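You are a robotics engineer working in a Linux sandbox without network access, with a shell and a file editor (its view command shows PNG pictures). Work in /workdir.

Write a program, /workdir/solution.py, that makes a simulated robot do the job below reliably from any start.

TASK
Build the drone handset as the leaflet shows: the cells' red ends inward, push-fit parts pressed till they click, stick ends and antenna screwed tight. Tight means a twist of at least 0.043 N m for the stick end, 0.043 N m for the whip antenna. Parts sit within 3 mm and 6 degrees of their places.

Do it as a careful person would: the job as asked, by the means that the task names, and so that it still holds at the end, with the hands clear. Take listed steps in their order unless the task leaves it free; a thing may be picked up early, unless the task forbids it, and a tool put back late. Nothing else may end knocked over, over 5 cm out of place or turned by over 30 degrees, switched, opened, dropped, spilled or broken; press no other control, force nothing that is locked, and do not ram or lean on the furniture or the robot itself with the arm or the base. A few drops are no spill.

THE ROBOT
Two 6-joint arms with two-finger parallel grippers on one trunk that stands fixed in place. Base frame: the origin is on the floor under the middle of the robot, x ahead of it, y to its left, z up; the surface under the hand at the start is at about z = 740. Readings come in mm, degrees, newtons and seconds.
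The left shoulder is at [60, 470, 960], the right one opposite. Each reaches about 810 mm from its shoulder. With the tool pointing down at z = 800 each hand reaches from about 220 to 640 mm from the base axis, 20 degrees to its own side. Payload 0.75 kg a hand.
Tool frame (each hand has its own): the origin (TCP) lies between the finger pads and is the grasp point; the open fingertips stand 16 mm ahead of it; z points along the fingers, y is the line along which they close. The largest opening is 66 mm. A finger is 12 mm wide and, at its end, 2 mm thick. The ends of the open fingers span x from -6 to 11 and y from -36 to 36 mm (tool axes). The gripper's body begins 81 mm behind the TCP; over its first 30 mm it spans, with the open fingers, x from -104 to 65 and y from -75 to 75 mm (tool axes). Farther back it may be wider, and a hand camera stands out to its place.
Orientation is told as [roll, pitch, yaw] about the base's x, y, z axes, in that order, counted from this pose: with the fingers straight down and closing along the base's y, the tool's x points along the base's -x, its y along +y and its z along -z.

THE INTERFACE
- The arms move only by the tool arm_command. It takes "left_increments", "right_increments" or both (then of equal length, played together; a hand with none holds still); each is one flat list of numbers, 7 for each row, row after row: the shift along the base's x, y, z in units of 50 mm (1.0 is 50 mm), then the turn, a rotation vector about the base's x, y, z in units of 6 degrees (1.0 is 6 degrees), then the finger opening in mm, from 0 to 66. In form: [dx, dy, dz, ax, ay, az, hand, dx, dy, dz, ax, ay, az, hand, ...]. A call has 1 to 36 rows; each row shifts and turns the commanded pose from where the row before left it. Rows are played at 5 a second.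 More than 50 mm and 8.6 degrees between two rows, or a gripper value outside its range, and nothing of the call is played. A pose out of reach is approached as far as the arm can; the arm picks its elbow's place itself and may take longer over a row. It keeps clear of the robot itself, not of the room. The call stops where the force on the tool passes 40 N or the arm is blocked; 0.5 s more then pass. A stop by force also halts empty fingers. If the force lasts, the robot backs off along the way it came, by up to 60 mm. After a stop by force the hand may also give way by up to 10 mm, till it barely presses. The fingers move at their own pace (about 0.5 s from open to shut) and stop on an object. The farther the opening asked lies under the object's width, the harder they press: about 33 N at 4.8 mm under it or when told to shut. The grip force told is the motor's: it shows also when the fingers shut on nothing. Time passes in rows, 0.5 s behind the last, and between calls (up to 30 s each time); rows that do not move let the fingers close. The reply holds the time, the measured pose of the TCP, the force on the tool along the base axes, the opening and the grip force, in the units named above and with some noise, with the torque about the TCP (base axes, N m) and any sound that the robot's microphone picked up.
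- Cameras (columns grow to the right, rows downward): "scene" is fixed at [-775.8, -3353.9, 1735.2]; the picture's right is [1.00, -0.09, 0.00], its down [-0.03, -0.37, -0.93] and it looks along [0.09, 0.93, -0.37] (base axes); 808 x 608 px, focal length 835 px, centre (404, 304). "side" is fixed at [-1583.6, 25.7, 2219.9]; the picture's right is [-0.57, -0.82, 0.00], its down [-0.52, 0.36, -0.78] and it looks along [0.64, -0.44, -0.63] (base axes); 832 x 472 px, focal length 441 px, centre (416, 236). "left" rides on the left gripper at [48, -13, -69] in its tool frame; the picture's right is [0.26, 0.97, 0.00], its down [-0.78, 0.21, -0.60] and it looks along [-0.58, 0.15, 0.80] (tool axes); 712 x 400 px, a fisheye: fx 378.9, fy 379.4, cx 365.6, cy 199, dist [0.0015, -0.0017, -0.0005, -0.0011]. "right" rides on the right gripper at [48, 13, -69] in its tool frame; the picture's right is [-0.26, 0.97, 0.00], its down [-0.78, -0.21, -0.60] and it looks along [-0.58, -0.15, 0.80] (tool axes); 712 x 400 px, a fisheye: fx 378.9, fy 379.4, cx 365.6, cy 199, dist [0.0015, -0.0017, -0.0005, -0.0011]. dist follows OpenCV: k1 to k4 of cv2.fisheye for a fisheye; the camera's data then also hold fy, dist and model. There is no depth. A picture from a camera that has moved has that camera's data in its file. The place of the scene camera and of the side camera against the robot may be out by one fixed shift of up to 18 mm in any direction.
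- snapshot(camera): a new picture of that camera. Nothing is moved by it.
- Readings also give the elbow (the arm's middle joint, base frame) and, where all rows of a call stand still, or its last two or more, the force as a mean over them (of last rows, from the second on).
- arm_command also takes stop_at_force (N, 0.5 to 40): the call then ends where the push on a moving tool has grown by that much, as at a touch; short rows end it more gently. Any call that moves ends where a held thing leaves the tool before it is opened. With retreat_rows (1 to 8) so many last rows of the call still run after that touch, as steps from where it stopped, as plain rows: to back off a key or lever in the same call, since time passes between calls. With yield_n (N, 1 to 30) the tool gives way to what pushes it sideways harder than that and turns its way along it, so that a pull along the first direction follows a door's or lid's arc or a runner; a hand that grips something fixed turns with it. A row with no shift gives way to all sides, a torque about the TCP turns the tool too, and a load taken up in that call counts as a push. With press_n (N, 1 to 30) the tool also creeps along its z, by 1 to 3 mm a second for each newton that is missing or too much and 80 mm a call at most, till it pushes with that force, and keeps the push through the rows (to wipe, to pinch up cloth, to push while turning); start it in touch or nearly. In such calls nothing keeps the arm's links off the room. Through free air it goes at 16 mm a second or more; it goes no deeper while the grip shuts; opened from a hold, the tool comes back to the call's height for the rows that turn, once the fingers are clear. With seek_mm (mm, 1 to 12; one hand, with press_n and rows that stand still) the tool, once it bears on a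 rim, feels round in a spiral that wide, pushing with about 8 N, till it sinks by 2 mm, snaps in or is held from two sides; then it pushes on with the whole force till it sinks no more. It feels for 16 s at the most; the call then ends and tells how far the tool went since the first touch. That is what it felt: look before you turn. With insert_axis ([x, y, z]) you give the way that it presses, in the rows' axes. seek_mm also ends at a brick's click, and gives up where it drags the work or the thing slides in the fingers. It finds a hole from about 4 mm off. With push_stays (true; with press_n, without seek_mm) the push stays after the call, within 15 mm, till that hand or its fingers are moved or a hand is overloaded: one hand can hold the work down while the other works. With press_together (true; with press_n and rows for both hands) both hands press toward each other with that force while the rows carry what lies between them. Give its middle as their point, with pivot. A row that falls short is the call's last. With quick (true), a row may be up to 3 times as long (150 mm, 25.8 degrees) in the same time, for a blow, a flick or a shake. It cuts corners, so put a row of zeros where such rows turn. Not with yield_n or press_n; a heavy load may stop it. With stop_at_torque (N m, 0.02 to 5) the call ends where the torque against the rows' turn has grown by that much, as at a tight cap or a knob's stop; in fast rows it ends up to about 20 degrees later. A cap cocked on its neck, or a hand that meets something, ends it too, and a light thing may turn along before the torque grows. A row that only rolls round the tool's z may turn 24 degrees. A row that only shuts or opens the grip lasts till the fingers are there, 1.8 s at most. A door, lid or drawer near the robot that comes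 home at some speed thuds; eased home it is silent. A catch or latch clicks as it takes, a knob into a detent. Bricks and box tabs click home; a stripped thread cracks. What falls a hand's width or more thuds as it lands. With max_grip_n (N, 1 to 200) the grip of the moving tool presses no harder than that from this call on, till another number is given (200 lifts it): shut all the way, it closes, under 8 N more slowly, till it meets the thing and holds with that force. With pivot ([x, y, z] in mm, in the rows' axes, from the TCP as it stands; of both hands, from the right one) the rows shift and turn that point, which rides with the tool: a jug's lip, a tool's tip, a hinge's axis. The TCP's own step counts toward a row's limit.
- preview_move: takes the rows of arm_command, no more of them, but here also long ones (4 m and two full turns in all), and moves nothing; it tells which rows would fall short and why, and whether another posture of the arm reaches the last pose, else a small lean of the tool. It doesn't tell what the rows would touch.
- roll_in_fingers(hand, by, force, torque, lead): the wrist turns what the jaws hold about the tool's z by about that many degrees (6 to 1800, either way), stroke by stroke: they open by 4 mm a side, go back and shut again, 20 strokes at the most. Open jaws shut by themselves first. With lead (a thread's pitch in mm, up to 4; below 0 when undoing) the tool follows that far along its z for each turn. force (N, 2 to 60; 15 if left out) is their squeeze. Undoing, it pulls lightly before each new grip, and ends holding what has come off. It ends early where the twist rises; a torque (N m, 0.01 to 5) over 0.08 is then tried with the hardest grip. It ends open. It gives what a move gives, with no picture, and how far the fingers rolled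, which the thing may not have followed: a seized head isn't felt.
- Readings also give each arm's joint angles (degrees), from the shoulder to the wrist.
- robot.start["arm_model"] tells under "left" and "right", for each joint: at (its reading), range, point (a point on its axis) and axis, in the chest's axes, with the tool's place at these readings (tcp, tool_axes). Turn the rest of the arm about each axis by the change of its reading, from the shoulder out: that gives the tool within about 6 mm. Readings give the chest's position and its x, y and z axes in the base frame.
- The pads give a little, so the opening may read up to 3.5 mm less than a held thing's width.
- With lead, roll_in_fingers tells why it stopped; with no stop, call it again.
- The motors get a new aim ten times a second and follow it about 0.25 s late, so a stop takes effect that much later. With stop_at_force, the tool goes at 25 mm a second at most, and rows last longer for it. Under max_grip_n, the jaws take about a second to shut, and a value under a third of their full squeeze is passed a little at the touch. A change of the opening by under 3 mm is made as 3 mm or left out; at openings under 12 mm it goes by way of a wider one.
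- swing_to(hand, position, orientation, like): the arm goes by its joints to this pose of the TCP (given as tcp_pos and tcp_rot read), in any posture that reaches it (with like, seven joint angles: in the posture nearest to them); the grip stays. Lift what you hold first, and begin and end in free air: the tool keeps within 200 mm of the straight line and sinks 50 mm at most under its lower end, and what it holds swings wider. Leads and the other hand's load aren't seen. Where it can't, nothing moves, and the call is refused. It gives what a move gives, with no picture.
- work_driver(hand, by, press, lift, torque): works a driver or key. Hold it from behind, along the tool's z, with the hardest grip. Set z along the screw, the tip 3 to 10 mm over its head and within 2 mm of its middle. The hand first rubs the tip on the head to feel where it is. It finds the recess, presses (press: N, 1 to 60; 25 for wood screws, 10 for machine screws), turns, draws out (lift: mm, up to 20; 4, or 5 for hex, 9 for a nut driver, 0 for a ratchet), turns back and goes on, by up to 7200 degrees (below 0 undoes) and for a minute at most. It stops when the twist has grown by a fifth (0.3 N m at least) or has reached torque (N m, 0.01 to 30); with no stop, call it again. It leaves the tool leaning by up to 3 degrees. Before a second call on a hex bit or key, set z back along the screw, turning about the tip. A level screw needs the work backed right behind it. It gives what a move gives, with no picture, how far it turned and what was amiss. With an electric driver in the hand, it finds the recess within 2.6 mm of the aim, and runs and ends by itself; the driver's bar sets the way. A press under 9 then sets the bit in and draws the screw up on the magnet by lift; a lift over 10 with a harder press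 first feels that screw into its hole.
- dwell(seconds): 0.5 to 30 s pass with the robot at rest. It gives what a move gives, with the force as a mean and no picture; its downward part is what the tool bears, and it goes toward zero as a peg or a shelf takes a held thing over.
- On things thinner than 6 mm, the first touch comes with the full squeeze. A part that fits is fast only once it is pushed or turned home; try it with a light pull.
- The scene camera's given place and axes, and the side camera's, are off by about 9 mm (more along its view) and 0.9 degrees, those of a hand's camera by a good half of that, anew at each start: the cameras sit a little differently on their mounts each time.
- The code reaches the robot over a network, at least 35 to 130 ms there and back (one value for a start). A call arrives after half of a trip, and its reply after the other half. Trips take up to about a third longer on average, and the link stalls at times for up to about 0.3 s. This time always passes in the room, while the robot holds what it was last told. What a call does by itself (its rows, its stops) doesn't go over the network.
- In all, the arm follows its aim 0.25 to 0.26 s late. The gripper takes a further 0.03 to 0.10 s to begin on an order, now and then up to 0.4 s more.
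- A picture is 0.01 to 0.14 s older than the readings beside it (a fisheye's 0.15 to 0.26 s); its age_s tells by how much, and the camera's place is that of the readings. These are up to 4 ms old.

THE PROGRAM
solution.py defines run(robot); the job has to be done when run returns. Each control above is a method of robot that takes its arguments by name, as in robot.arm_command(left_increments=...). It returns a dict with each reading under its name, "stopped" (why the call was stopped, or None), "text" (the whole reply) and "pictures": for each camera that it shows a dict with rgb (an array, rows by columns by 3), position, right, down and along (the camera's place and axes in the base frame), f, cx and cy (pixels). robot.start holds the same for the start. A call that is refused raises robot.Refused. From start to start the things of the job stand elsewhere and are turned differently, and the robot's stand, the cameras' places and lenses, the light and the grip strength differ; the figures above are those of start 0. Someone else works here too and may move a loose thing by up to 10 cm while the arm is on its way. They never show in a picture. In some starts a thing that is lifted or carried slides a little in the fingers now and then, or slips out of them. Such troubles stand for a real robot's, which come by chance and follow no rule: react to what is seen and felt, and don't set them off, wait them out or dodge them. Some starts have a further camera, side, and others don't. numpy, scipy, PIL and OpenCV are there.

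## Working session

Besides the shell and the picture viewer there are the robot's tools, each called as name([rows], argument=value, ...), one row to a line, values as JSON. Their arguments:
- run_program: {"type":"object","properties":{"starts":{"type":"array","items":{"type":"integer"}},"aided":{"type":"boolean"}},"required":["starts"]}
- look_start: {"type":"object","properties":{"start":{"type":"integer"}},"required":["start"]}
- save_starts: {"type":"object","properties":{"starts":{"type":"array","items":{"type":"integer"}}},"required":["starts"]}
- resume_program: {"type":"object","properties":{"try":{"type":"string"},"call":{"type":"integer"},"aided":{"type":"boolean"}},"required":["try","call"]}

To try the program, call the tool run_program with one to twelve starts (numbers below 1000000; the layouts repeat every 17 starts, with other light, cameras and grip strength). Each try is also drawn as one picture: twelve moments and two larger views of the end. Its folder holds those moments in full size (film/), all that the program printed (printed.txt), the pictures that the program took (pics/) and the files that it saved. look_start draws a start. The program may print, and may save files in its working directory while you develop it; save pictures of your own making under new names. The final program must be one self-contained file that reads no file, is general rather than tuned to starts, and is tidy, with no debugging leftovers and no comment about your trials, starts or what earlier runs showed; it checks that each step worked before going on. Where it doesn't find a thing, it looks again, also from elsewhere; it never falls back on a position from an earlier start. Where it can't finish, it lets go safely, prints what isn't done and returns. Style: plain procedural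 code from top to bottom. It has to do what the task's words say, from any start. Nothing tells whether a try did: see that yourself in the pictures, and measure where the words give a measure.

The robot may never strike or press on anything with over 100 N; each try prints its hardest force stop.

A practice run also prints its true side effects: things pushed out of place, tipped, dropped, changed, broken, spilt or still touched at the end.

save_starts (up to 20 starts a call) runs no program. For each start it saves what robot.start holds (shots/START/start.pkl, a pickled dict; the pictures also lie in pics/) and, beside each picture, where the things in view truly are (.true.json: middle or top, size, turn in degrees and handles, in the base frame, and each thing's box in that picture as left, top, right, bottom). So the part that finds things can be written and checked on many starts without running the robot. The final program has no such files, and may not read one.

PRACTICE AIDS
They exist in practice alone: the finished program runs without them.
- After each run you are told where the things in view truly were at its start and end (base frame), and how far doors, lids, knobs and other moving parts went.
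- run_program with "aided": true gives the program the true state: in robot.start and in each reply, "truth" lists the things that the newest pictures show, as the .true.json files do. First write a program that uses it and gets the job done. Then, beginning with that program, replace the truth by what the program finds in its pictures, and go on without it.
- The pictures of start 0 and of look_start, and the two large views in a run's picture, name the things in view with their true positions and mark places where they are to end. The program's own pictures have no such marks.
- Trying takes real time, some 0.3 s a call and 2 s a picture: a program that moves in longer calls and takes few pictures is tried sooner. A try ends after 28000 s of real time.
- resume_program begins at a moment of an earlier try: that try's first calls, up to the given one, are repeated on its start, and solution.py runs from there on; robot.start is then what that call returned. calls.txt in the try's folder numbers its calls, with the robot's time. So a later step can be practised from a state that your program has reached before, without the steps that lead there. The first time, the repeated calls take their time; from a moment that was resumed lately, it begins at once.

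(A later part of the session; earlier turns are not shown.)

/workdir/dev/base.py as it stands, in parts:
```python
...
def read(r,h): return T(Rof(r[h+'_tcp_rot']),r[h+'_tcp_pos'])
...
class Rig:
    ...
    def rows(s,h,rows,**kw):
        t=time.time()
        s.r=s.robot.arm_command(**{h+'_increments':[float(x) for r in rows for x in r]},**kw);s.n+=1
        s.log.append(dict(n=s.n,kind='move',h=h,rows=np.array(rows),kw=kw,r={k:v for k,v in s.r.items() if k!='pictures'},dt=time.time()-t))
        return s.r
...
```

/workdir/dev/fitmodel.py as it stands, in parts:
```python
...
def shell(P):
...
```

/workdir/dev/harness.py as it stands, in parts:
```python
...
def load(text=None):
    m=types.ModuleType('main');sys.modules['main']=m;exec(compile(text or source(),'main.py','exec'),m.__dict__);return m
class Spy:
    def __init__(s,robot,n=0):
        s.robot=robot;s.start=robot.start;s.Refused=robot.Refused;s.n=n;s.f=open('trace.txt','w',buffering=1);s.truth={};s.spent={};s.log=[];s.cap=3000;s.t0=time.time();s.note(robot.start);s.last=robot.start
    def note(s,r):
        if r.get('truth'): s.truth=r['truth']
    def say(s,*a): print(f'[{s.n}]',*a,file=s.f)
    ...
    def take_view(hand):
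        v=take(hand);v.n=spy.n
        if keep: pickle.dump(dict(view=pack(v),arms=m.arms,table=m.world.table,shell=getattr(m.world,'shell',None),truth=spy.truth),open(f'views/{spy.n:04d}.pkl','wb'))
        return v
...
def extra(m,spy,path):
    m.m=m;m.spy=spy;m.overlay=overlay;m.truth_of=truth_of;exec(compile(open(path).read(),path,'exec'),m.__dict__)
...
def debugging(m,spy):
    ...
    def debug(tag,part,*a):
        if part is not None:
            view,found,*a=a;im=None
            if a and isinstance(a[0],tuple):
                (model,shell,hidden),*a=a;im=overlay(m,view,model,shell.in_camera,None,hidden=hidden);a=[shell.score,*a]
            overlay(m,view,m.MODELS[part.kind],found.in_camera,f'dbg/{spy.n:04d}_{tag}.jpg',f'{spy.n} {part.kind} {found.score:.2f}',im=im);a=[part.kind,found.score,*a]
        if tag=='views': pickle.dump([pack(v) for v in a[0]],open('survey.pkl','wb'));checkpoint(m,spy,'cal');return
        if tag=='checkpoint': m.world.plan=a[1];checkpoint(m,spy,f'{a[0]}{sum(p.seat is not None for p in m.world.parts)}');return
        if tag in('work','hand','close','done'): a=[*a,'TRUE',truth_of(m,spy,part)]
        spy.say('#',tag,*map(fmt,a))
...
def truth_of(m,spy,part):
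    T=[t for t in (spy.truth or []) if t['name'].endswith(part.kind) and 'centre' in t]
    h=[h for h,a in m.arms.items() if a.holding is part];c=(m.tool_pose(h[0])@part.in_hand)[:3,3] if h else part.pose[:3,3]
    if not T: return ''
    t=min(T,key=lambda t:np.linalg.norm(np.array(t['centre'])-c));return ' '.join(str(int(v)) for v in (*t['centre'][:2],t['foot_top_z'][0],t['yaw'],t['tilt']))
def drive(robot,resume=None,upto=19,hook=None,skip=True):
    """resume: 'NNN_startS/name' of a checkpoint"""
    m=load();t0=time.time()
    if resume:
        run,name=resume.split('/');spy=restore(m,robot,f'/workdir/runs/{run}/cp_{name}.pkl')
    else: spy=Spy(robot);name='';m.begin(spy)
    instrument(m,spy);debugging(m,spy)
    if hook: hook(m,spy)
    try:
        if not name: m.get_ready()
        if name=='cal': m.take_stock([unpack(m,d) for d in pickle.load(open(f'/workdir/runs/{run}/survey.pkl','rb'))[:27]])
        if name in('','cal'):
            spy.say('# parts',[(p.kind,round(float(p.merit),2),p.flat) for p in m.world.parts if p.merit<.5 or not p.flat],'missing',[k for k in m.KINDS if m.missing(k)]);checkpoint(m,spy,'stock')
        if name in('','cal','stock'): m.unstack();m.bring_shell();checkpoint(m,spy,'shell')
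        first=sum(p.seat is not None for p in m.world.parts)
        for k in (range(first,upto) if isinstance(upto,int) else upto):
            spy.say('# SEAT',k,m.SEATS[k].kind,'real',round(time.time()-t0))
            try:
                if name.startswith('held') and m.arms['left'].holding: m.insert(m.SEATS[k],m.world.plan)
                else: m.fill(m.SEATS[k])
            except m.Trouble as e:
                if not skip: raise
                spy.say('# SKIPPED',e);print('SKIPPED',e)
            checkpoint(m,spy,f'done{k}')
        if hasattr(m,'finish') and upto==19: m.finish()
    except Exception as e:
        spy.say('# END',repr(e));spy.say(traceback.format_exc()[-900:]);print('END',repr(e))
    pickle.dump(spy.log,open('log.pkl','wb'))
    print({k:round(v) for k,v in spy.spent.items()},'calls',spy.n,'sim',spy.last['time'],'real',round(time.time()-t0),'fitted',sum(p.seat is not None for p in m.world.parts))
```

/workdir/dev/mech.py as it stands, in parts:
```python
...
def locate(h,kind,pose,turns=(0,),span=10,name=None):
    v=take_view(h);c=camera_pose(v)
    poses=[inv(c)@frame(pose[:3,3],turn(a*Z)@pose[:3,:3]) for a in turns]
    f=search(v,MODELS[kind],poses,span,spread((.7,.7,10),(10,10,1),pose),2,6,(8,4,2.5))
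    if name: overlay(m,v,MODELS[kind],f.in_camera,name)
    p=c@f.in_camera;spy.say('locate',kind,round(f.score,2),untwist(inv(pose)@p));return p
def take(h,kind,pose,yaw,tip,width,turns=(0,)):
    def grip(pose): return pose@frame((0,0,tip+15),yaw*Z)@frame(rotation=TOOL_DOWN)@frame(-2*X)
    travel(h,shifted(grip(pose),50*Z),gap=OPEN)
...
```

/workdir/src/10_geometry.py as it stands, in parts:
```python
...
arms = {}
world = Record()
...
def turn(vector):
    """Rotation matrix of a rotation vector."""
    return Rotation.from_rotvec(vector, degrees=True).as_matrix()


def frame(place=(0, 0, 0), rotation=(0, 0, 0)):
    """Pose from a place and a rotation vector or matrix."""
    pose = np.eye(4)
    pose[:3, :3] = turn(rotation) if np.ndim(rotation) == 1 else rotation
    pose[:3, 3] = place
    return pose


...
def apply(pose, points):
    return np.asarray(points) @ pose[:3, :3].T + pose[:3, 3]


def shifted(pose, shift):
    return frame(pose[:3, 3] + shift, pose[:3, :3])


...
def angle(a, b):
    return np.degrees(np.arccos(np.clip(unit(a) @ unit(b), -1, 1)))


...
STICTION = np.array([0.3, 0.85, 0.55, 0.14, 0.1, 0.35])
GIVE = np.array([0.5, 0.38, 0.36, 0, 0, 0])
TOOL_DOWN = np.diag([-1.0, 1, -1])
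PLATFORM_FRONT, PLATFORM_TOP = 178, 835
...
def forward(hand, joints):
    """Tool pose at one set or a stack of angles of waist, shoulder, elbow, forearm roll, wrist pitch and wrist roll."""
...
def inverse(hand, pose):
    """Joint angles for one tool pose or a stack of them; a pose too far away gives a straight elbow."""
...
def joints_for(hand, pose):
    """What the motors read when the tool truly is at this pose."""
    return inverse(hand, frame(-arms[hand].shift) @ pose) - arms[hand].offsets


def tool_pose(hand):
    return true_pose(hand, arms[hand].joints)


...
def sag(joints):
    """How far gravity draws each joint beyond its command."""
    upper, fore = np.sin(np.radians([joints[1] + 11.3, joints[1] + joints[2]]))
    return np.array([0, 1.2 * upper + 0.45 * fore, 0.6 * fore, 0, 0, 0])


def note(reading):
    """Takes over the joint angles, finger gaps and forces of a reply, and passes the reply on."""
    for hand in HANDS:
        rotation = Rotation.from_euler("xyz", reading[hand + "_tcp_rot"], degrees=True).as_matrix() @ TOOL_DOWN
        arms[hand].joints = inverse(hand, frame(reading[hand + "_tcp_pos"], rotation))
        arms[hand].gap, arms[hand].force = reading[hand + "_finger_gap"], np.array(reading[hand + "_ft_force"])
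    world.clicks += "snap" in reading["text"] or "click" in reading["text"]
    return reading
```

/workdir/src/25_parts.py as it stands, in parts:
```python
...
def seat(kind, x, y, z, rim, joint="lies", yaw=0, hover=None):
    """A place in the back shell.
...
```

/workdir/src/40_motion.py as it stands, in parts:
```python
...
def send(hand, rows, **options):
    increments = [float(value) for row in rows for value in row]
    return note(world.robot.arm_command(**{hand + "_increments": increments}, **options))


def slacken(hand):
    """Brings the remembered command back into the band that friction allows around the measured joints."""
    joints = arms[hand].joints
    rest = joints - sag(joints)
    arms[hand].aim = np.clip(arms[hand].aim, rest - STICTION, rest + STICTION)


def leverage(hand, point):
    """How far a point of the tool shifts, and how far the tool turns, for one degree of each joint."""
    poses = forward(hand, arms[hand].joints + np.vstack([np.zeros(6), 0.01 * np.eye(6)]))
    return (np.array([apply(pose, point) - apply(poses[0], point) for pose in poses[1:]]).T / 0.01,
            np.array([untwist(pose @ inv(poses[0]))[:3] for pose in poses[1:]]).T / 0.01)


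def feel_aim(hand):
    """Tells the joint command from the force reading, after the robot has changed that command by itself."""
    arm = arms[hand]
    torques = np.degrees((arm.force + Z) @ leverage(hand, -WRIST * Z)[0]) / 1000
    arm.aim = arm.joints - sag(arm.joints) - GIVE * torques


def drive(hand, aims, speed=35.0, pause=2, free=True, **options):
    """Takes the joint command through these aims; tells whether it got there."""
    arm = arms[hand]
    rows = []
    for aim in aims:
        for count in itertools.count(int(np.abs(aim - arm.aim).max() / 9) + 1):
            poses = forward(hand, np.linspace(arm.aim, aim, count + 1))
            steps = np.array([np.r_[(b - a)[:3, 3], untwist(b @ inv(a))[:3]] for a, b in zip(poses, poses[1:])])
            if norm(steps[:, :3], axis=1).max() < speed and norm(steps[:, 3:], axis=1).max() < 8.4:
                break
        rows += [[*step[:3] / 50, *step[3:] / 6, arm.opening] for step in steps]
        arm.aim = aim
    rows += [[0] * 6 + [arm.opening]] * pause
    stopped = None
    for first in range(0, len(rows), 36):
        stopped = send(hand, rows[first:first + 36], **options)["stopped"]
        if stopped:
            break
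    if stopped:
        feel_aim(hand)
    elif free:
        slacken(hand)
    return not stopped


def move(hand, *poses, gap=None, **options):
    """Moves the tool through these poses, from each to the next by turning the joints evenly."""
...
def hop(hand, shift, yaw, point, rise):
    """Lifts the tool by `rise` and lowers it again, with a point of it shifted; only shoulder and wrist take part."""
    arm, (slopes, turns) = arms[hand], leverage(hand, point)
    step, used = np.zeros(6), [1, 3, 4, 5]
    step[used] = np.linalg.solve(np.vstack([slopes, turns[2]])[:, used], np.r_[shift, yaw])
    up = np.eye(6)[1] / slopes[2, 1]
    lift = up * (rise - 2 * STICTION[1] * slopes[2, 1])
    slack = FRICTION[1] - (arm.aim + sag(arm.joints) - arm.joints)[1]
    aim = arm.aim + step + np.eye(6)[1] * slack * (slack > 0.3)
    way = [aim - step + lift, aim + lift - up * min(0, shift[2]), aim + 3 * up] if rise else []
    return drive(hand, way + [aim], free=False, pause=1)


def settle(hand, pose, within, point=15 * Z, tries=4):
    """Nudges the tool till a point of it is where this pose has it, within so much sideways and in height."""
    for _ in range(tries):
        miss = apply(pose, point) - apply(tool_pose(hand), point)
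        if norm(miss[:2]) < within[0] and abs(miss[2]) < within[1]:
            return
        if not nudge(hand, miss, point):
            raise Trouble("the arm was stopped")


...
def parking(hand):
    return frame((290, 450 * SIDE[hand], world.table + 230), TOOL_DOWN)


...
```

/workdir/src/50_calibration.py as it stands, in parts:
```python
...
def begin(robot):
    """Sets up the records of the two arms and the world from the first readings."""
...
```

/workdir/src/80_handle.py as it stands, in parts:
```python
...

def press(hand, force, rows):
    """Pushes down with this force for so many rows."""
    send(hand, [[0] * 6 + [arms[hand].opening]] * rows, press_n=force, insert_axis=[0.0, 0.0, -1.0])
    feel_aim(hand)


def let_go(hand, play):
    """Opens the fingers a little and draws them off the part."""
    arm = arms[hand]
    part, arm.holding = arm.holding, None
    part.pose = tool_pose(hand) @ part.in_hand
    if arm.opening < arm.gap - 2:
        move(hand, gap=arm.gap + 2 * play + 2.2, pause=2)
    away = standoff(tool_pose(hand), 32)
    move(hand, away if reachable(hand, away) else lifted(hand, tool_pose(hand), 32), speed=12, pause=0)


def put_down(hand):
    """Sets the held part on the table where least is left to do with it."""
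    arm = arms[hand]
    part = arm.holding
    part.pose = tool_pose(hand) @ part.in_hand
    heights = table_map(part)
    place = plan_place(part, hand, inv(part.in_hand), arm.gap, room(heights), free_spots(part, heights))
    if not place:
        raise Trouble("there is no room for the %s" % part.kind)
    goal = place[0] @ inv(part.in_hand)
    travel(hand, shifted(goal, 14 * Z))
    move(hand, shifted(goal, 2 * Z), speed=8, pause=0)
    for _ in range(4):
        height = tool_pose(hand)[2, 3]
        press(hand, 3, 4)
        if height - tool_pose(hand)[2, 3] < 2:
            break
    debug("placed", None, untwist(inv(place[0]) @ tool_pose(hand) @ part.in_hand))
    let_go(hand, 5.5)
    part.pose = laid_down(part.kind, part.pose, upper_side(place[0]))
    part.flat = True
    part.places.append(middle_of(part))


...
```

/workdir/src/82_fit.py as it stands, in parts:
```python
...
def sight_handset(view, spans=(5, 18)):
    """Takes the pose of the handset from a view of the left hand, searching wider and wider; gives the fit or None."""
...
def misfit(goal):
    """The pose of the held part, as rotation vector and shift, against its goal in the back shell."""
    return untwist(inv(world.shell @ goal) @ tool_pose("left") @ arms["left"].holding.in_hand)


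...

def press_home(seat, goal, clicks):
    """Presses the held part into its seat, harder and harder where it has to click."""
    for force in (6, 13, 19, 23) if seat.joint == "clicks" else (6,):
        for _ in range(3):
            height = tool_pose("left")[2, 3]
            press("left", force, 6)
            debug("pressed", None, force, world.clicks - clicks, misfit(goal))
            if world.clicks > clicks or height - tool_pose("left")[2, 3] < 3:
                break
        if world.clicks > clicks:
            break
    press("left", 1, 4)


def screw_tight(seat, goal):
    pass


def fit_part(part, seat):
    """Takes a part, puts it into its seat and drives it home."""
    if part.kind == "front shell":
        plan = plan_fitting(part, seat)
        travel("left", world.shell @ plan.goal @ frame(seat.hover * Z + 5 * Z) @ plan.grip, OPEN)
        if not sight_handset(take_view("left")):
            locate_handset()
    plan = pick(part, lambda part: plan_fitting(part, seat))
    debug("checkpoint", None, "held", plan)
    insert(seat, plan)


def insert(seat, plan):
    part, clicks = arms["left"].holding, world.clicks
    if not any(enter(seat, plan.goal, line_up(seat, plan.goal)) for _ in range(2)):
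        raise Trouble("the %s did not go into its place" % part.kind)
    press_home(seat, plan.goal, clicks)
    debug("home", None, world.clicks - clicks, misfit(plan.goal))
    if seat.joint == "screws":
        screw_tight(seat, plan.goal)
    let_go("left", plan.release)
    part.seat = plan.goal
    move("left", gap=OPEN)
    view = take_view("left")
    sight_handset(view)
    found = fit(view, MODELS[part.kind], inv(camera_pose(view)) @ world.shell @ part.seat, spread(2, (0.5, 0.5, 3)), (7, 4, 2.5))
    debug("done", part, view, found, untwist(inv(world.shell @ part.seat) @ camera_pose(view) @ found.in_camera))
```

```bash
cd /workdir && cat > dev/screw4.py <<'E'
def roll(deg,per=22,**kw):
    arm=arms['left'];n=int(np.ceil(abs(deg)/per));ax=forward('left',arm.aim)[:3,2]
    r=send('left',[[0,0,0,*(ax*deg/n/6),arm.opening]]*n,**kw);arm.aim=arm.aim+[0,0,0,0,0,deg]
    if r['stopped']: feel_aim('left')
    return r
def shift_aim(shift):
    arm=arms['left'];drive('left',[inverse('left',shifted(forward('left',arm.aim),shift))],free=False,pause=0)
def screw_tight(seat,goal):
    arm=arms['left'];part=arm.holding;width=arm.gap
    def look(tag=''):
        v=take_view('left');spy.say('# S    true',tag,truth_of(m,spy,part),misfit(goal)[3:]);return v
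    look('start');roll(135-arm.joints[5]);feel_aim('left');rest=arm.joints-sag(arm.joints);drive('left',[rest],pause=0,free=False)
    height=tool_pose('left')[2,3];hard=0
    grips=[8]*12+[15,22,33]
    k=0
    while k<len(grips):
        grip=grips[k]
        arm.opening=width+14;drive('left',[],pause=2,free=False,max_grip_n=grip);r=roll(-140-arm.joints[5]);back=r['left_moment'][2]
        v=look()
        if k%3==2: sight_handset(v)
        target=np.r_[(world.shell@goal)[:2,3],height-.45*min(k,8)];miss=target-apply(tool_pose('left'),10*Z)-10*Z
        shift_aim(.6*miss)
        arm.opening=0;drive('left',[],pause=7,free=False);out=[];stops=''
        for j in range(6):
            r=roll(44,**(dict(stop_at_torque=.05) if k%2 else {}));out.append(r['left_moment'][2]);stops+='s' if r['stopped'] else '.'
            if 'crack' in r['text']: spy.say('# S CRACK')
        spy.say('# S',k,grip,'miss',miss.round(1),'back',back,'Mz',out,'med',np.median(out).round(3),stops,'q6',arm.joints[5].round(),'g',arm.gap,r['left_grip_force'],'F',arm.force)
        if np.median(out)>.165 and k<12:
            hard+=1
            if hard==2: k=11
        k+=1
    arm.opening=width+8;drive('left',[],pause=2,max_grip_n=200);look('end')
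E
cat > solution.py <<'E'
import sys;sys.path.insert(0,'/workdir/dev')
from harness import *
def hook(m,spy): spy.cap=1700;extra(m,spy,'/workdir/dev/screw4.py')
def run(robot): drive(robot,'025_start7/shell',[11,16,18],hook)
E
```

```text
(no output)
```

resume_program(try="025_start7", call=126, aided=true)

```text
start 7: the program ran to its end; ended at 936 s after 505 calls; force stops 0; side effects: none; picture: runs/038_start7/film.png
truly, at the start (base frame, mm): main board middle [394.0, 436.0, 746.0], turned -144.0 degrees; round speaker middle [273.0, -37.0, 745.0], turned 30.0 degrees; round cell middle [320.0, 149.0, 749.0], turned -119.0 degrees; stick gimbal middle [317.0, 53.0, 763.0], turned -159.0 degrees; round cell middle [403.0, -203.0, 749.0], turned -37.0 degrees; stick gimbal middle [346.0, 259.0, 763.0], turned 135.0 degrees; radio module middle [325.0, -197.0, 747.0], turned 167.0 degrees; cooling fan middle [363.0, -24.0, 744.0], turned -95.0 degrees; display middle [435.0, -285.0, 750.0], turned 35.0 degrees; stick end middle [655.0, 151.0, 746.0], turned -162.0 degrees; trim knob middle [745.0, -260.0, 747.0], turned 111.0 degrees; stick end middle [622.0, -61.0, 746.0], turned 104.0 degrees; trim knob middle [324.0, -46.0, 747.0], turned 142.0 degrees; toggle switch middle [316.0, -290.0, 747.0], turned -22.0 degrees; toggle switch middle [551.0, -131.0, 749.0], turned 137.0 degrees; toggle switch middle [543.0, -161.0, 749.0], turned -180.0 degrees
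truly, at the end (base frame, mm): main board middle [394.0, 436.0, 746.0], turned -144.0 degrees; round speaker middle [273.0, -37.0, 745.0], turned 30.0 degrees; round cell middle [320.0, 149.0, 749.0], turned -119.0 degrees; stick gimbal middle [313.0, 51.0, 763.0], turned -154.0 degrees; round cell middle [403.0, -203.0, 749.0], turned -37.0 degrees; stick gimbal middle [410.0, 65.0, 769.0], turned 0.0 degrees; radio module middle [325.0, -197.0, 747.0], turned 167.0 degrees; cooling fan middle [363.0, -24.0, 744.0], turned -95.0 degrees; display middle [435.0, -285.0, 750.0], turned 35.0 degrees; stick end middle [655.0, 151.0, 746.0], turned -162.0 degrees; stick end middle [410.0, 65.0, 794.0], turned 91.0 degrees; trim knob middle [324.0, -46.0, 747.0], turned 142.0 degrees; toggle switch middle [316.0, -290.0, 747.0], turned -22.0 degrees; toggle switch middle [551.0, -131.0, 749.0], turned 137.0 degrees; toggle switch middle [543.0, -161.0, 749.0], turned -180.0 degrees; toggle switch middle [652.0, -235.0, 747.0], turned 153.0 degrees
Trying again: the stick end is not where it was
{'arm_command': 900, 'snapshot': 109} calls 631 sim 936.0 real 1086 fitted 3
```

```bash
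cd /workdir; grep -h "# S\|# home\|TROUBLE\|# END" runs/038_start7/trace.txt | cut -c1-200 | head -90
```

```text
[126] # SEAT 11 gimbal real 0
[153] # home 0 [ 0.7 -0.   0.3  0.2 -1.4 -0.2]
[157] # SEAT 16 stick end real 76
[176] # TROUBLE the stick end is not where it was
[236] # home 0 [-0.   1.1 -0.4 -0.8  0.3  5.8]
[237] # S    true start 438 97 788 -92 1 [-0.82  0.29  5.8 ]
[242] # S    true  438 97 788 139 0 [ 7.19 -5.77 14.25]
[250] # S 0 8 miss [-3.5  7.6 -6.7] back -0.12 Mz [0.13, 0.16, 0.12, 0.17, 0.17, 0.14] med 0.15 ...... q6 124.0 g 13.5 9.7 F [ 6.8 -5.1 -0.4]
[253] # S    true  441 105 791 -108 10 [ 1.36 -3.39 10.15]
[261] # S 1 8 miss [ 0.2  2.4 -3.2] back -0.1 Mz [0.03, 0.12, 0.08, 0.15, 0.11, 0.12] med 0.115 s..... q6 124.0 g 0.0 0.1 F [-6.3  5.7 -0.3]
[264] # S    true  445 100 791 -92 10 [ 2.09 -1.03 13.23]
[272] # S 2 8 miss [-2.4 -0.1 -6.7] back -0.15 Mz [0.11, 0.11, 0.18, 0.08, 0.06, -0.04] med 0.095 .....s q6 124.0 g 0.0 23.9 F [-3.   3.3 -0.4]
[275] # S    true  435 93 790 57 8 [ 0.82  3.38 14.67]
[283] # S 3 8 miss [-2.8 -3.7 -9.5] back -0.09 Mz [0.13, 0.11, 0.1, 0.12, 0.11, 0.13] med 0.115 ...... q6 123.0 g 12.6 7.9 F [-3.   3.4  1.8]
[286] # S    true  438 97 789 162 9 [-1.87 -1.06  6.09]
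[294] # S 4 8 miss [ 1.6 -1.2 -1.3] back -0.14 Mz [0.16, 0.07, 0.12, 0.17, 0.14, 0.15] med 0.145 ...... q6 124.0 g 12.3 5.3 F [-7.7  7.2  2. ]
[297] # S    true  432 91 789 -100 10 [-0.18 -0.72  5.38]
[305] # S 5 8 miss [-1.9 -3.1 -1.1] back -0.13 Mz [0.12, 0.14, 0.13, 0.06, 0.1, 0.16] med 0.125 ...... q6 123.0 g 12.3 7.0 F [-3.1  2.9  2.2]
[308] # S    true  434 91 788 -7 10 [-0.16  0.94  3.74]
[316] # S 6 8 miss [-0.9 -2.1 -0.4] back -0.07 Mz [0.12, 0.08, 0.12, 0.13, 0.14, 0.13] med 0.125 ...... q6 123.0 g 12.9 8.4 F [ 2.7 -3.3  1.6]
[319] # S    true  436 90 788 110 10 [0.18 0.38 2.67]
[327] # S 7 8 miss [-0.8 -1.4  0.2] back -0.09 Mz [0.15, 0.12, 0.11, 0.13, 0.13, 0.15] med 0.13 ...... q6 124.0 g 11.7 7.1 F [-9.2  8.4  0.5]
[330] # S    true  441 98 787 -141 10 [ 0.19 -0.28  3.57]
[338] # S 8 8 miss [ 0.6 -0.  -1.1] back -0.08 Mz [0.08, 0.17, 0.13, 0.11, 0.08, 0.12] med 0.115 ...... q6 124.0 g 11.7 7.3 F [-7.7  8.4  1.1]
[341] # S    true  438 95 787 -53 10 [ 0.41 -0.44  2.58]
[349] # S 9 8 miss [-0.6 -0.6 -0.5] back -0.08 Mz [0.14, 0.12, 0.14, 0.08, 0.12, 0.06] med 0.12 ...... q6 124.0 g 12.0 8.9 F [-3.6  3.6  1. ]
[352] # S    true  441 95 787 36 10 [ 1.36 -1.49  2.74]
[360] # S 10 8 miss [-0.9  0.8 -0.7] back -0.12 Mz [0.12, 0.1, 0.14, -0.04, 0.14, 0.07] med 0.11 ...s.. q6 123.0 g 0.0 5.4 F [-3.8  5.1  0.8]
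[363] # S    true  434 91 787 -71 10 [-1.96  0.62  2.67]
[371] # S 11 8 miss [ 0.3 -4.1 -0.6] back -0.11 Mz [0.11, 0.07, 0.12, 0.11, 0.12, 0.12] med 0.115 ...... q6 124.0 g 9.6 7.9 F [-3.4  2.8  1.3]
[374] # S    true  436 88 786 149 9 [0.32 0.45 2.45]
[382] # S 12 15 miss [-1.  -1.3  0.5] back -0.1 Mz [0.14, 0.16, 0.2, 0.14, 0.18, 0.18] med 0.17 ...... q6 123.0 g 12.0 13.1 F [-0.8 -0.8  2.9]
[385] # S    true  433 93 784 112 0 [-3.45 -3.32  0.44]
[393] # S 13 22 miss [4.  0.  2.7] back -0.08 Mz [-0.11, 0.15, 0.07, 0.1, 0.11, 0.12] med 0.105 s..... q6 123.0 g 0.0 23.8 F [-0.1 -1.7  0. ]
[396] # S    true  430 92 786 111 9 [-0.57 -7.51  6.66]
[404] # S 14 33 miss [-1.7  5.  -3.4] back -0.12 Mz [0.15, -0.18, 0.12, 0.11, 0.09, 0.1] med 0.105 .s.... q6 118.0 g 0.0 23.3 F [-1.5  0.5  0.1]
[406] # S    true end 450 72 787 119 34 [ 2.51 -2.98  3.11]
[409] # SEAT 18 antenna real 664
[458] # home 0 [ 0.1  0.4 -0.2  1.1  0.1  4.4]
[459] # S    true start  [1.08 0.11 4.43]
[464] # S    true   [ 6.43 -6.84 13.99]
[472] # S 0 8 miss [-4.2  7.5 -8.6] back -0.11 Mz [0.12, 0.21, 0.15, 0.13, 0.08, 0.08] med 0.125 ...... q6 123.0 g 10.8 12.0 F [10.4 -7.7 -4.7]
[475] # S    true   [ 1.92 -1.91  7.09]
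[483] # S 1 8 miss [-1.1  1.8 -2.1] back -0.1 Mz [0.15, 0.12, 0.12, 0.14, 0.13, 0.08] med 0.125 ...... q6 124.0 g 11.1 12.1 F [ 9.  -6.3 -0.4]
[486] # S    true   [ 1.69 -1.97  8.62]
[494] # S 2 8 miss [ 2.4  0.2 -4.1] back -0.13 Mz [0.12, 0.11, 0.17, 0.15, 0.09, 0.09] med 0.115 ...... q6 124.0 g 11.1 11.7 F [10.7 -7.3  1.8]
[497] # S    true   [-1.08 -0.58  3.98]
[505] # S 3 8 miss [ 1.4 -0.1 -0.6] back -0.09 Mz [0.09, 0.13, 0.14, 0.13, 0.19, 0.15] med 0.135 ...... q6 123.0 g 11.4 8.5 F [ 9.1 -7.4  1.8]
[508] # S    true   [-1.14 -0.08  2.55]
[516] # S 4 8 miss [ 1.5 -0.5  0.4] back -0.13 Mz [0.17, 0.18, 0.2, 0.17, 0.08, 0.14] med 0.17 ...... q6 124.0 g 0.6 11.4 F [ 2.5 -4.6 -1.6]
[519] # S    true   [5.13 7.81 5.46]
[527] # S 5 8 miss [-25.7 -31.4  -3. ] back -0.14 Mz [0.14, 0.06, 0.09, 0.1, 0.1, 0.15] med 0.1 ...... q6 121.0 g 0.0 10.3 F [ 5.6 -2.3 -1.8]
[530] # S    true   [ 3.59  6.24 -2.31]
[538] # S 6 8 miss [-5.  -5.4  0.5] back -0.13 Mz [0.11, 0.08, 0.1, 0.09, 0.12, 0.1] med 0.1 ...... q6 123.0 g 0.3 0.2 F [11.8 -9.3 -2. ]
[541] # S    true   [ 1.34  1.53 -1.7 ]
[549] # S 7 8 miss [-1.3 -1.6 -0.5] back -0.15 Mz [0.11, 0.08, 0.09, 0.14, 0.08, 0.06] med 0.085 ...... q6 123.0 g 0.0 22.2 F [ 6.  -5.3 -2.2]
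[552] # S    true   [ 1.29  1.09 -1.39]
[560] # S 8 8 miss [-1.1 -1.2 -1.3] back -0.13 Mz [0.14, 0.11, 0.05, 0.11, 0.08, 0.09] med 0.1 ...... q6 124.0 g 0.6 0.1 F [ 8.9 -6.9 -1.4]
[563] # S    true   [ 1.19  0.12 -2.57]
[571] # S 9 8 miss [-0.6 -0.3 -0.1] back -0.11 Mz [0.14, 0.12, 0.13, 0.15, 0.06, 0.12] med 0.125 ...... q6 124.0 g 0.0 19.5 F [10.1 -9.6 -3.9]
[574] # S    true   [ 0.86 -0.01 -1.84]
[582] # S 10 8 miss [-0.4 -0.2 -0.8] back -0.1 Mz [0.1, 0.09, 0.14, 0.13, 0.09, 0.1] med 0.1 ...... q6 123.0 g 0.0 23.4 F [ 7.7 -6.5 -3.4]
[585] # S    true   [-0.35  0.37 -4.99]
[593] # S 11 8 miss [ 0.5 -1.   2.4] back -0.07 Mz [0.12, 0.13, 0.1, 0.11, 0.1, 0.07] med 0.105 ...... q6 123.0 g 0.0 0.0 F [ 9.2 -7.5 -1.3]
[596] # S    true   [ 1.16  0.07 -2.42]
[604] # S 12 15 miss [-0.6 -0.2 -0.2] back -0.07 Mz [0.11, 0.13, 0.12, 0.09, 0.11, 0.1] med 0.11 ...... q6 124.0 g 0.0 13.9 F [ 8.9 -9.2 -2.9]
[607] # S    true   [ 1.04 -0.68 -3.24]
[615] # S 13 22 miss [-0.3  0.5  0.6] back -0.1 Mz [0.12, 0.1, 0.12, 0.08, 0.16, 0.15] med 0.12 ...... q6 124.0 g 0.0 23.1 F [ 6.8 -5.9 -3.2]
[618] # S    true   [-0.79 -0.51 -4.98]
[626] # S 14 33 miss [ 1.2 -0.3  2.4] back -0.09 Mz [0.13, 0.09, 0.12, 0.13, 0.07, 0.11] med 0.115 ...... q6 123.0 g 0.0 23.4 F [10.6 -8.6 -2.9]
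[628] # S    true end  [-0.59  3.85 -6.07]
```

```bash
cd /workdir && W=190 ./tr 038_start7 232 254 | grep -v "# S"; python3 - <<'E'
import pickle,numpy as np
np.set_printoptions(precision=1,suppress=True,linewidth=200)
for l in pickle.load(open('/workdir/runs/038_start7/log.pkl','rb')):
    if 233<l[0]<245 or 456<l[0]<467:
        inc=np.reshape(l[2]['left_increments'],(-1,7));print(l[0],inc[:,:3].sum(0)*50,inc[:,3:6].sum(0)*6,l[3]['left_joint angles'],l[3]['left_tcp_pos'],l[3]['left_ft_force'])
E
```

```text
[232] # handset 5 0.48 1129.24 [ 0.2 -0.1 -0.1 0. 0.5 -0.2]
[232] # work stick end 0.46 [ 0. -0. -0. 0.1 0. -0. ] TRUE 441 95 793 -92 1
[233] l 5 [434.4,88.9,810.9] [-2.7,-1.2,-48.9] F [-6.5,4.6,0.9] g 12.0 30.0 t 392.5 
[233] # enter [ 0.1 1.1 -0.4 -1.2 0.8 7.8] -1.7 -0.1 2
[234] l 2 [434.2,89.0,809.6] [-2.7,-1.1,-48.9] F [-4.4,3.5,2.9] g 12.0 30.4 t 393.5 
[234] # enter [ 0.1 1.2 -0.4 -1.4 0.7 6.6] -2.9 1.9 2
[235] l 6 {'press_n': 6,'insert_axis': [0.0,0.0,-1.0]} [434.9,88.0,808.8] [-2.7,-1.5,-48.9] F [-3.35,2.69,8.53] g 12.0 30.1 t 395.2 
[235] # pressed 6 0 [-0. 0.8 -0.5 -0.2 0.2 5.7]
[236] l 4 {'press_n': 1,'insert_axis': [0.0,0.0,-1.0]} [434.5,88.4,808.9] [-2.8,-1.3,-48.9] F [-3.51,3.0,5.91] g 12.0 29.8 t 396.6 
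[236] # home 0 [-0. 1.1 -0.4 -0.8 0.3 5.8]
[238] l 6 [434.5,88.6,809.6] [2.7,-1.5,-177.3] F [-1.5,1.0,5.6] g 12.0 29.7 t 398.4 
[239] l 1 [435.7,87.8,810.6] [2.9,-1.2,-178.0] F [-1.2,2.7,-3.2] g 12.0 29.7 t 399.2 
[240] l 2 {'max_grip_n': 8} [435.5,86.8,810.9] [3.1,-1.2,-178.0] F [-2.75,2.04,-2.52] g 26.1 0.1 t 400.3 
[241] l 13 [437.6,82.0,817.6] [2.3,3.8,95.6] F [7.2,-6.4,0.3] g 26.1 0.1 t 403.5 
[243] l 1 [434.2,87.2,808.0] [2.8,3.2,96.4] F [10.4,-10.4,-3.1] g 26.1 0.1 t 404.4 
[244] l 7 [434.8,89.1,807.9] [2.5,3.2,96.6] F [6.86,-6.9,-1.1] g 12.6 8.5 t 407.1 
[245] l 2 [434.2,90.7,810.2] [0.2,3.9,53.5] F [0.4,-0.6,-1.5] g 12.6 9.4 t 408.1 
[246] l 2 [435.3,91.3,813.5] [-1.9,2.6,9.8] F [-6.6,5.8,-1.5] g 12.6 8.9 t 409.0 
[247] l 2 [436.6,89.8,813.4] [-2.6,-0.1,-34.4] F [3.5,-3.1,-0.5] g 12.6 9.3 t 409.9 
[248] l 2 [435.5,88.0,813.3] [-1.4,-2.2,-78.2] F [6.5,-7.8,-1.1] g 12.9 10.1 t 410.9 
[249] l 2 [435.9,87.5,811.4] [1.1,-2.3,-122.8] F [7.8,-7.0,-0.8] g 12.6 7.5 t 412.3 
[250] l 2 [438.4,92.4,810.4] [2.6,-1.3,-166.5] F [6.8,-5.1,-0.4] g 13.5 9.7 t 413.3 
[251] l 2 {'max_grip_n': 8} [437.5,90.9,809.9] [3.1,-1.5,-166.8] F [9.0,-8.5,-2.09] g 26.4 0.1 t 414.4 
[252] l 13 [434.0,87.1,813.5] [2.3,3.5,95.8] F [2.2,-2.8,-1.2] g 26.4 0.0 t 417.6 
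[254] l 1 [434.4,88.2,811.9] [2.3,3.5,96.4] F [6.4,-7.0,-0.5] g 26.4 0.1 t 418.4 
234 [ 0.  -0.  -1.6] [ 0.  0. -0.] [44.5, 45.4, 0.0, 68.0, 3.1, 65.8, -5.8] [434.2, 89.0, 809.6] [-4.4, 3.5, 2.9]
235 [0. 0. 0.] [0. 0. 0.] [44.5, 45.5, 0.0, 68.0, 3.1, 65.4, -5.8] [434.9, 88.0, 808.8] [-3.5, 2.9, 10.3]
236 [0. 0. 0.] [0. 0. 0.] [44.5, 45.5, 0.0, 68.0, 3.1, 65.5, -5.8] [434.5, 88.4, 808.9] [-5.4, 4.0, 2.9]
238 [0. 0. 0.] [  -1.3   -7.9 -129. ] [44.4, 45.5, 0.0, 67.8, 3.1, 65.7, -134.2] [434.5, 88.6, 809.6] [-1.5, 1.0, 5.6]
239 [ 4.1 -5.2 15.7] [-1.4 -1.4 -0.1] [44.4, 45.4, 0.0, 67.8, 3.1, 65.6, -134.9] [435.7, 87.8, 810.6] [-1.2, 2.7, -3.2]
240 [0. 0. 0.] [0. 0. 0.] [44.4, 45.4, 0.0, 67.7, 3.3, 65.4, -134.9] [435.5, 86.8, 810.9] [-3.3, 2.4, -3.1]
241 [0. 0. 0.] [ -0.2  19.9 274.1] [44.2, 45.9, 0.0, 65.5, 4.5, 67.2, 138.0] [437.6, 82.0, 817.6] [7.2, -6.4, 0.3]
243 [-2.1  4.5 -4. ] [0. 0. 0.] [44.1, 45.9, 0.0, 67.4, 4.6, 66.0, 138.5] [434.2, 87.2, 808.0] [10.4, -10.4, -3.1]
244 [0. 0. 0.] [0. 0. 0.] [44.0, 45.6, 0.0, 67.9, 4.4, 65.6, 138.7] [434.8, 89.1, 807.9] [6.1, -7.9, 1.2]
457 [0. 0. 0.] [0. 0. 0.] [37.0, 46.6, 0.0, 63.5, 3.2, 65.9, -8.5] [497.3, 128.3, 820.7] [-4.1, 2.4, 9.7]
458 [0. 0. 0.] [0. 0. 0.] [37.0, 46.6, 0.0, 63.5, 3.2, 66.0, -8.5] [497.2, 128.4, 821.0] [-6.0, 4.7, 2.7]
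460 [0. 0. 0.] [   5.   -11.8 -125.9] [36.9, 46.6, 0.0, 63.4, 3.1, 65.5, -134.2] [499.1, 128.2, 821.0] [5.4, -5.0, 5.4]
461 [ 4.7 -6.  16.1] [-1.2 -1.7 -0.2] [36.9, 46.5, 0.0, 63.3, 3.1, 65.8, -134.7] [498.6, 128.4, 822.0] [-5.3, 3.7, -3.5]
462 [0. 0. 0.] [0. 0. 0.] [36.9, 46.5, 0.0, 63.3, 3.1, 65.5, -134.7] [499.6, 127.5, 822.4] [4.2, -2.2, -2.1]
463 [0. 0. 0.] [-16.7  29.4 272.6] [37.1, 46.6, 0.0, 61.4, 3.9, 66.8, 138.4] [500.8, 121.0, 830.9] [4.5, -3.9, 0.3]
465 [-2.5  4.5 -5.2] [0. 0. 0.] [36.9, 46.7, 0.0, 63.9, 4.0, 65.3, 138.7] [495.3, 126.9, 817.4] [12.9, -10.8, -3.0]
466 [0. 0. 0.] [0. 0. 0.] [36.8, 46.6, 0.0, 64.3, 3.9, 65.0, 138.8] [496.5, 128.6, 817.4] [12.7, -9.3, 0.5]
```

```bash
cd /workdir && cat > solution.py <<'E'
import sys;sys.path.insert(0,'/workdir/dev')
from harness import *
def run(robot):
    m=load();spy=Spy(robot);m.begin(spy);arm=m.arms['left'];t=[0]
    m.move('right',m.parking('right'));m.move('left',m.frame((430,110,900),m.turn(-40*m.Z)@m.TOOL_DOWN));m.move('left',m.frame((430,110,822),m.turn(-40*m.Z)@m.TOOL_DOWN))
    def show(tag,r):
        print(tag,'dt %.1f'%(r['time']-t[0]),r['left_tcp_pos'],r['left_joint angles'],r['left_ft_force'],(arm.joints-arm.aim).round(1),r['stopped'] or '');t[0]=r['time']
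    def roll(deg,per=22):
        n=int(np.ceil(abs(deg)/per));ax=m.forward('left',arm.aim)[:3,2];r=m.send('left',[[0,0,0,*(ax*deg/n/6),40]]*n);arm.aim=arm.aim+[0,0,0,0,0,deg];return r
    def swing(aim):
        P=m.forward('left',aim);e=m.Rotation.from_matrix(P[:3,:3]@m.TOOL_DOWN).as_euler('xyz',degrees=True)
        r=m.note(spy.swing_to(hand='left',position=[float(v) for v in P[:3,3]],orientation=[float(v) for v in e],like=[float(v) for v in (-aim[0],aim[1],0,aim[2],-aim[3],aim[4],-aim[5])]));arm.aim=aim;return r
    show('start',spy.last);base=arm.joints-m.sag(arm.joints);print(base,m.sag(arm.joints),m.forward('left',base)[:3,3])
    show('same',swing(base));print(spy.last['text'][-300:])
    for k in range(4):
        show('back',swing(np.r_[base[:5],-135]))
        for j in range(3): show('  roll',roll(88))
E
```

```text
(no output)
```

run_program(starts=[7])

```text
start 7: the program ran to its end; ended at 40 s after 20 calls; force stops 0; side effects: none; picture: runs/039_start7/film.png
truly, at the start (base frame, mm): main board middle [394.0, 436.0, 746.0], turned -144.0 degrees; round speaker middle [273.0, -37.0, 745.0], turned 30.0 degrees; round cell middle [320.0, 149.0, 749.0], turned -119.0 degrees; stick gimbal middle [317.0, 53.0, 763.0], turned -159.0 degrees; round cell middle [403.0, -203.0, 749.0], turned -37.0 degrees; stick gimbal middle [346.0, 259.0, 763.0], turned 135.0 degrees; radio module middle [325.0, -197.0, 747.0], turned 167.0 degrees; cooling fan middle [363.0, -24.0, 744.0], turned -95.0 degrees; display middle [435.0, -285.0, 750.0], turned 35.0 degrees; stick end middle [655.0, 151.0, 746.0], turned -162.0 degrees; trim knob middle [745.0, -260.0, 747.0], turned 111.0 degrees; stick end middle [622.0, -61.0, 746.0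], turned 104.0 degrees; trim knob middle [324.0, -46.0, 747.0], turned 142.0 degrees; toggle switch middle [316.0, -290.0, 747.0], turned -22.0 degrees; toggle switch middle [551.0, -131.0, 749.0], turned 137.0 degrees; toggle switch middle [543.0, -161.0, 749.0], turned -180.0 degrees
truly, at the end (base frame, mm): main board middle [394.0, 436.0, 746.0], turned -144.0 degrees; round speaker middle [273.0, -37.0, 745.0], turned 30.0 degrees; round cell middle [320.0, 149.0, 749.0], turned -119.0 degrees; stick gimbal middle [317.0, 53.0, 763.0], turned -159.0 degrees; round cell middle [403.0, -203.0, 749.0], turned -37.0 degrees; stick gimbal middle [346.0, 259.0, 763.0], turned 135.0 degrees; radio module middle [325.0, -197.0, 747.0], turned 167.0 degrees; cooling fan middle [363.0, -24.0, 744.0], turned -95.0 degrees; display middle [435.0, -285.0, 750.0], turned 35.0 degrees; stick end middle [655.0, 151.0, 746.0], turned -162.0 degrees; trim knob middle [324.0, -46.0, 747.0], turned 142.0 degrees; toggle switch middle [316.0, -290.0, 747.0], turned -22.0 degrees; toggle switch middle [652.0, -235.0, 747.0], turned 153.0 degrees; handset front shell middle [567.0, 347.0, 755.0], turned -101.0 degrees; whip antenna middle [495.0, -284.0, 786.0], turned -90.0 degrees; handset back shell middle [460.0, 70.0, 763.0], turned -90.0 degrees
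  104.81 837.13]
same dt 0.7 [430.1, 109.4, 822.3] [44.3, 41.4, 0.0, 73.0, 0.0, 65.5, 4.0] [1.7, -1.3, -0.2] [ 0.   1.4  0.5 -0.   0.1  0. ] 
t_force: [5.5, 1.8, 0.6]
right_moment: [0.05, 0.11, -0.09]
right_finger_gap: 66.0
right_grip_force: 0.1
right_joint angles: [5.0, -21.7, 0.0, 129.5, -0.2, 72.2, 4.8]
right_elbow: [5.0, -475.0, 1261.0]
chest position: [-0.0, -0.1, 960.0]
chest axes: [[1.0, 0.0, 0.0], [0.0, 1.0, 0.0], [0.0, 0.0, 1.0]]
back dt 2.5 [431.1, 108.5, 822.4] [44.3, 41.3, 0.0, 73.0, 0.0, 65.1, 134.4] [6.6, -6.0, -0.8] [ 0.   1.4  0.4  0.  -0.1  0.5] 
  roll dt 1.3 [430.4, 108.6, 822.6] [44.3, 41.3, 0.0, 73.0, 0.1, 65.2, 47.4] [-1.4, -0.2, -0.8] [ 0.   1.3  0.5 -0.2 -0.1 -0.5] 
  roll dt 1.4 [430.2, 109.1, 822.7] [44.3, 41.3, 0.0, 73.0, 0.0, 65.4, -40.4] [-2.1, 1.1, -0.7] [ 0.1  1.3  0.5 -0.2  0.1 -0.6] 
  roll dt 1.3 [430.6, 109.1, 822.8] [44.3, 41.3, 0.0, 73.0, -0.1, 65.3, -128.2] [-1.8, 3.2, -1.4] [ 0.   1.4  0.4  0.   0.2 -0.9] 
back dt 4.1 [431.2, 108.7, 822.9] [44.3, 41.3, 0.0, 73.0, -0.1, 65.2, 134.8] [3.5, -3.4, -1.2] [ 0.   1.4  0.4  0.1 -0.   0.2] 
  roll dt 1.4 [431.0, 108.7, 823.0] [44.3, 41.3, 0.0, 73.0, 0.0, 65.2, 47.7] [2.2, -3.1, -0.8] [ 0.   1.3  0.4  0.1 -0.  -0.8] 
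  roll dt 1.3 [430.5, 109.0, 823.0] [44.3, 41.3, 0.0, 73.0, 0.0, 65.4, -40.1] [-1.7, 1.5, -0.6] [ 0.   1.3  0.5 -0.1  0.1 -0.8] 
  roll dt 1.4 [430.5, 109.0, 823.1] [44.3, 41.3, 0.0, 73.0, 0.0, 65.4, -128.4] [-1.9, 0.4, 0.2] [ 0.   1.3  0.4  0.   0.2 -0.7] 
back dt 4.1 [431.6, 108.8, 823.2] [44.3, 41.3, 0.0, 73.0, -0.2, 65.1, 134.6] [0.7, -0.3, -1.0] [ 0.   1.3  0.4  0.1 -0.1  0.4] 
  roll dt 1.4 [430.7, 109.2, 823.5] [44.3, 41.2, 0.0, 73.0, -0.1, 65.4, 47.9] [-0.8, 0.5, -1.1] [ 0.   1.3  0.4  0.1  0.2 -1. ] 
  roll dt 1.3 [430.5, 109.1, 823.6] [44.3, 41.2, 0.0, 73.0, 0.0, 65.5, -40.3] [-1.3, 1.1, -1.3] [ 0.   1.2  0.5 -0.1  0.1 -0.6] 
  roll dt 1.3 [430.4, 108.9, 823.6] [44.3, 41.2, 0.0, 73.0, 0.0, 65.4, -128.2] [-2.6, 1.6, -0.7] [ 0.   1.2  0.5 -0.1  0.2 -0.8] 
back dt 4.2 [431.1, 108.8, 823.5] [44.3, 41.2, 0.0, 73.1, -0.1, 65.2, 134.7] [3.8, -3.0, -0.5] [0.  1.3 0.4 0.1 0.  0.3] 
  roll dt 1.3 [430.4, 109.1, 823.6] [44.3, 41.2, 0.0, 73.1, 0.0, 65.4, 47.6] [-0.9, -0.6, -1.3] [ 0.   1.2  0.6 -0.   0.  -0.7] 
  roll dt 1.5 [430.2, 109.6, 823.6] [44.3, 41.2, 0.0, 73.0, -0.1, 65.6, -40.6] [-1.8, 1.3, -0.5] [ 0.   1.2  0.5  0.1  0.3 -0.4] 
  roll dt 1.3 [430.4, 109.3, 823.7] [44.3, 41.2, 0.0, 73.0, 0.0, 65.4, -128.3] [-1.5, 1.3, -1.3] [ 0.   1.2  0.5  0.   0.2 -0.7]
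```

```bash
cd /workdir && cat > dev/ed.py <<'E'
def sub(f,a,b,n=1):
    f='/workdir/src/'+f;s=open(f).read();assert a in s,(f,a);assert n==0 or s.count(a)==n,(f,a,s.count(a));open(f,'w').write(s.replace(a,b))
def between(f,a,b,new):
    f='/workdir/src/'+f;s=open(f).read();i=s.index(a);j=s.index(b,i) if b else len(s);open(f,'w').write(s[:i]+new+s[j:])
E
python3 - <<'E'
import sys;sys.path.insert(0,'dev')
from ed import *
sub('10_geometry.py','GIVE = np.array([0.5, 0.38, 0.36, 0, 0, 0])\n','')
sub('10_geometry.py','''        arms[hand].gap, arms[hand].force = reading[hand + "_finger_gap"], np.array(reading[hand + "_ft_force"])
''','''        arms[hand].gap, arms[hand].force = reading[hand + "_finger_gap"], np.array(reading[hand + "_ft_force"])
        arms[hand].angles, arms[hand].twist = reading[hand + "_joint angles"], reading[hand + "_moment"][2]
''')
between('40_motion.py','def slacken(','def leverage(','''def anchor(hand, joints=None):
    """Sets the joint command outright, so that the arm rests without pushing where it is, or at these joint angles."""
    arm = arms[hand]
    joints = arm.joints if joints is None else joints
    arm.aim = joints - sag(joints)
    pose = forward(hand, arm.aim)
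    orientation = Rotation.from_matrix(pose[:3, :3] @ TOOL_DOWN).as_euler("xyz", degrees=True)
    try:
        note(world.robot.swing_to(hand=hand, position=pose[:3, 3].tolist(), orientation=orientation.tolist(), like=arm.angles))
    except world.robot.Refused as refusal:
        print("The arm's command could not be set:", refusal)


''')
between('40_motion.py','def feel_aim(','def drive(','')
sub('40_motion.py','pause=2, free=True, **options','pause=2, **options')
sub('40_motion.py','''    stopped = None
    for first in range(0, len(rows), 36):
        stopped = send(hand, rows[first:first + 36], **options)["stopped"]
        if stopped:
            break
    if stopped:
        feel_aim(hand)
    elif free:
        slacken(hand)
    return not stopped
''','''    for first in range(0, len(rows), 36):
        if send(hand, rows[first:first + 36], **options)["stopped"]:
            anchor(hand)
            return False
    return True
''')
sub('40_motion.py','way + [aim], free=False, pause=1','way + [aim], pause=1')
sub('40_motion.py','''def settle(''','''def roll(hand, to):
    """Rolls the wrist alone to this angle."""
    arm = arms[hand]
    count = int(abs(to - arm.aim[5]) / 22) + 1
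    step = forward(hand, arm.aim)[:3, 2] * (to - arm.aim[5]) / count
    arm.aim = np.r_[arm.aim[:5], to]
    if send(hand, [[0, 0, 0, *step / 6, arm.opening]] * count)["stopped"]:
        anchor(hand)


def settle(''')
sub('50_calibration.py','        arm.aim = arm.joints - sag(arm.joints)\n','        anchor(hand)\n')
between('80_handle.py','def press(','def let_go(','''def press(hand, forces, rows, clicks=np.inf):
    """Pushes down with each of these forces till the tool sinks no more or the count of clicks is passed; then rests."""
    for force in forces:
        for _ in range(4):
            height = tool_pose(hand)[2, 3]
            send(hand, [[0] * 6 + [arms[hand].opening]] * rows, press_n=force, insert_axis=[0.0, 0.0, -1.0])
            debug("pressed", None, force, world.clicks - clicks, height - tool_pose(hand)[2, 3])
            if world.clicks > clicks or height - tool_pose(hand)[2, 3] < 2.5:
                break
        if world.clicks > clicks:
            break
    anchor(hand)


''')
sub('80_handle.py','''    for _ in range(4):
        height = tool_pose(hand)[2, 3]
        press(hand, 3, 4)
        if height - tool_pose(hand)[2, 3] < 2:
            break
''','''    press(hand, [3], 4)
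''')
between('82_fit.py','def press_home(','def fit_part(','''def screw_tight(seat, goal):
    arm = arms["left"]
    width, hard = arm.gap, 0
    axis = joints_for("left", world.shell @ goal @ frame((KINDS[seat.kind].tip + 15) * Z, TOOL_DOWN))
    anchor("left", joints_for("left", shifted(tool_pose("left"), -2 * Z)))
    roll("left", 135)
    grips = [8] * 11 + [12, 16, 22, 33]
    k = 0
    while k < len(grips):
        move("left", gap=width + 12, max_grip_n=grips[k])
        anchor("left", np.r_[axis[:5], arm.aim[5]])
        roll("left", -135)
        back, where = arm.twist, misfit(goal)[3:]
        debug("screwview", None)
        move("left", gap=0, pause=7)
        twists = []
        for to in np.linspace(-135, 135, 8)[1:]:
            roll("left", to)
            twists.append(arm.twist)
        debug("stroke", None, k, grips[k], where, back, twists, float(np.median(twists)), arm.gap)
        if np.median(twists) > 0.165 and k < 11:
            hard += 1
            k = 10 if hard == 2 else k
        k += 1
    move("left", gap=width + 12, max_grip_n=200)
    roll("left", 0)


''')
sub('82_fit.py','''    press_home(seat, plan.goal, clicks)
''','''    press("left", (6, 13, 19, 23) if seat.joint == "clicks" else (6,), 6, clicks if seat.joint == "clicks" else np.inf)
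''')
s=open('dev/harness.py').read()
s=s.replace("        if tag=='checkpoint':","        if tag=='screwview':\n            m.take_view('left');spy.say('# screwtrue',truth_of(m,spy,m.arms['left'].holding));return\n        if tag=='stroke': a=[*a,spy.last['left_grip_force']]\n        if tag=='checkpoint':")
s=s.replace("        if name in('','cal'):\n            spy.say","        if name:\n            for h in m.HANDS: m.anchor(h)\n        if name in('','cal'):\n            spy.say")
s=s.replace("s.cap=3000","s.cap=4200")
open('dev/harness.py','w').write(s)
E
grep -n "slacken\|feel_aim\|free=" src/*.py; grep -n "crack" src/*.py; ./go -; cat tr ts
```

```text
#!/bin/bash
# usage: tr RUN [from] [to]
f=$(ls -d /workdir/runs/$1* | head -1)/trace.txt
awk -v a=${2:-0} -v b=${3:-99999} '{n=$1; gsub(/[\[\]]/,"",n); if (n+0>=a && n+0<=b) print}' $f | sed -e 's/ arm_//' -e 's/stops so far: [0-9]*, the hardest at [0-9]* N//' -e 's/, /,/g' -e 's/  */ /g' | cut -c1-${W:-230}
#!/bin/bash
# summary of a trace
W=400 ./tr "$@" | grep -E "#|CHECK|click|crack|thud|stopped|roll" | grep -vE "# (enter|hover) |CHECKPOINT (held|done)" | sed -E -e "s/ [lr] [0-9]+ .* t [0-9.]+ / >> /" -e 's/\[ /[/g' -e 's/(\.) / /g' -e 's/-0 /0 /g' | cut -c1-${C:-170}
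```

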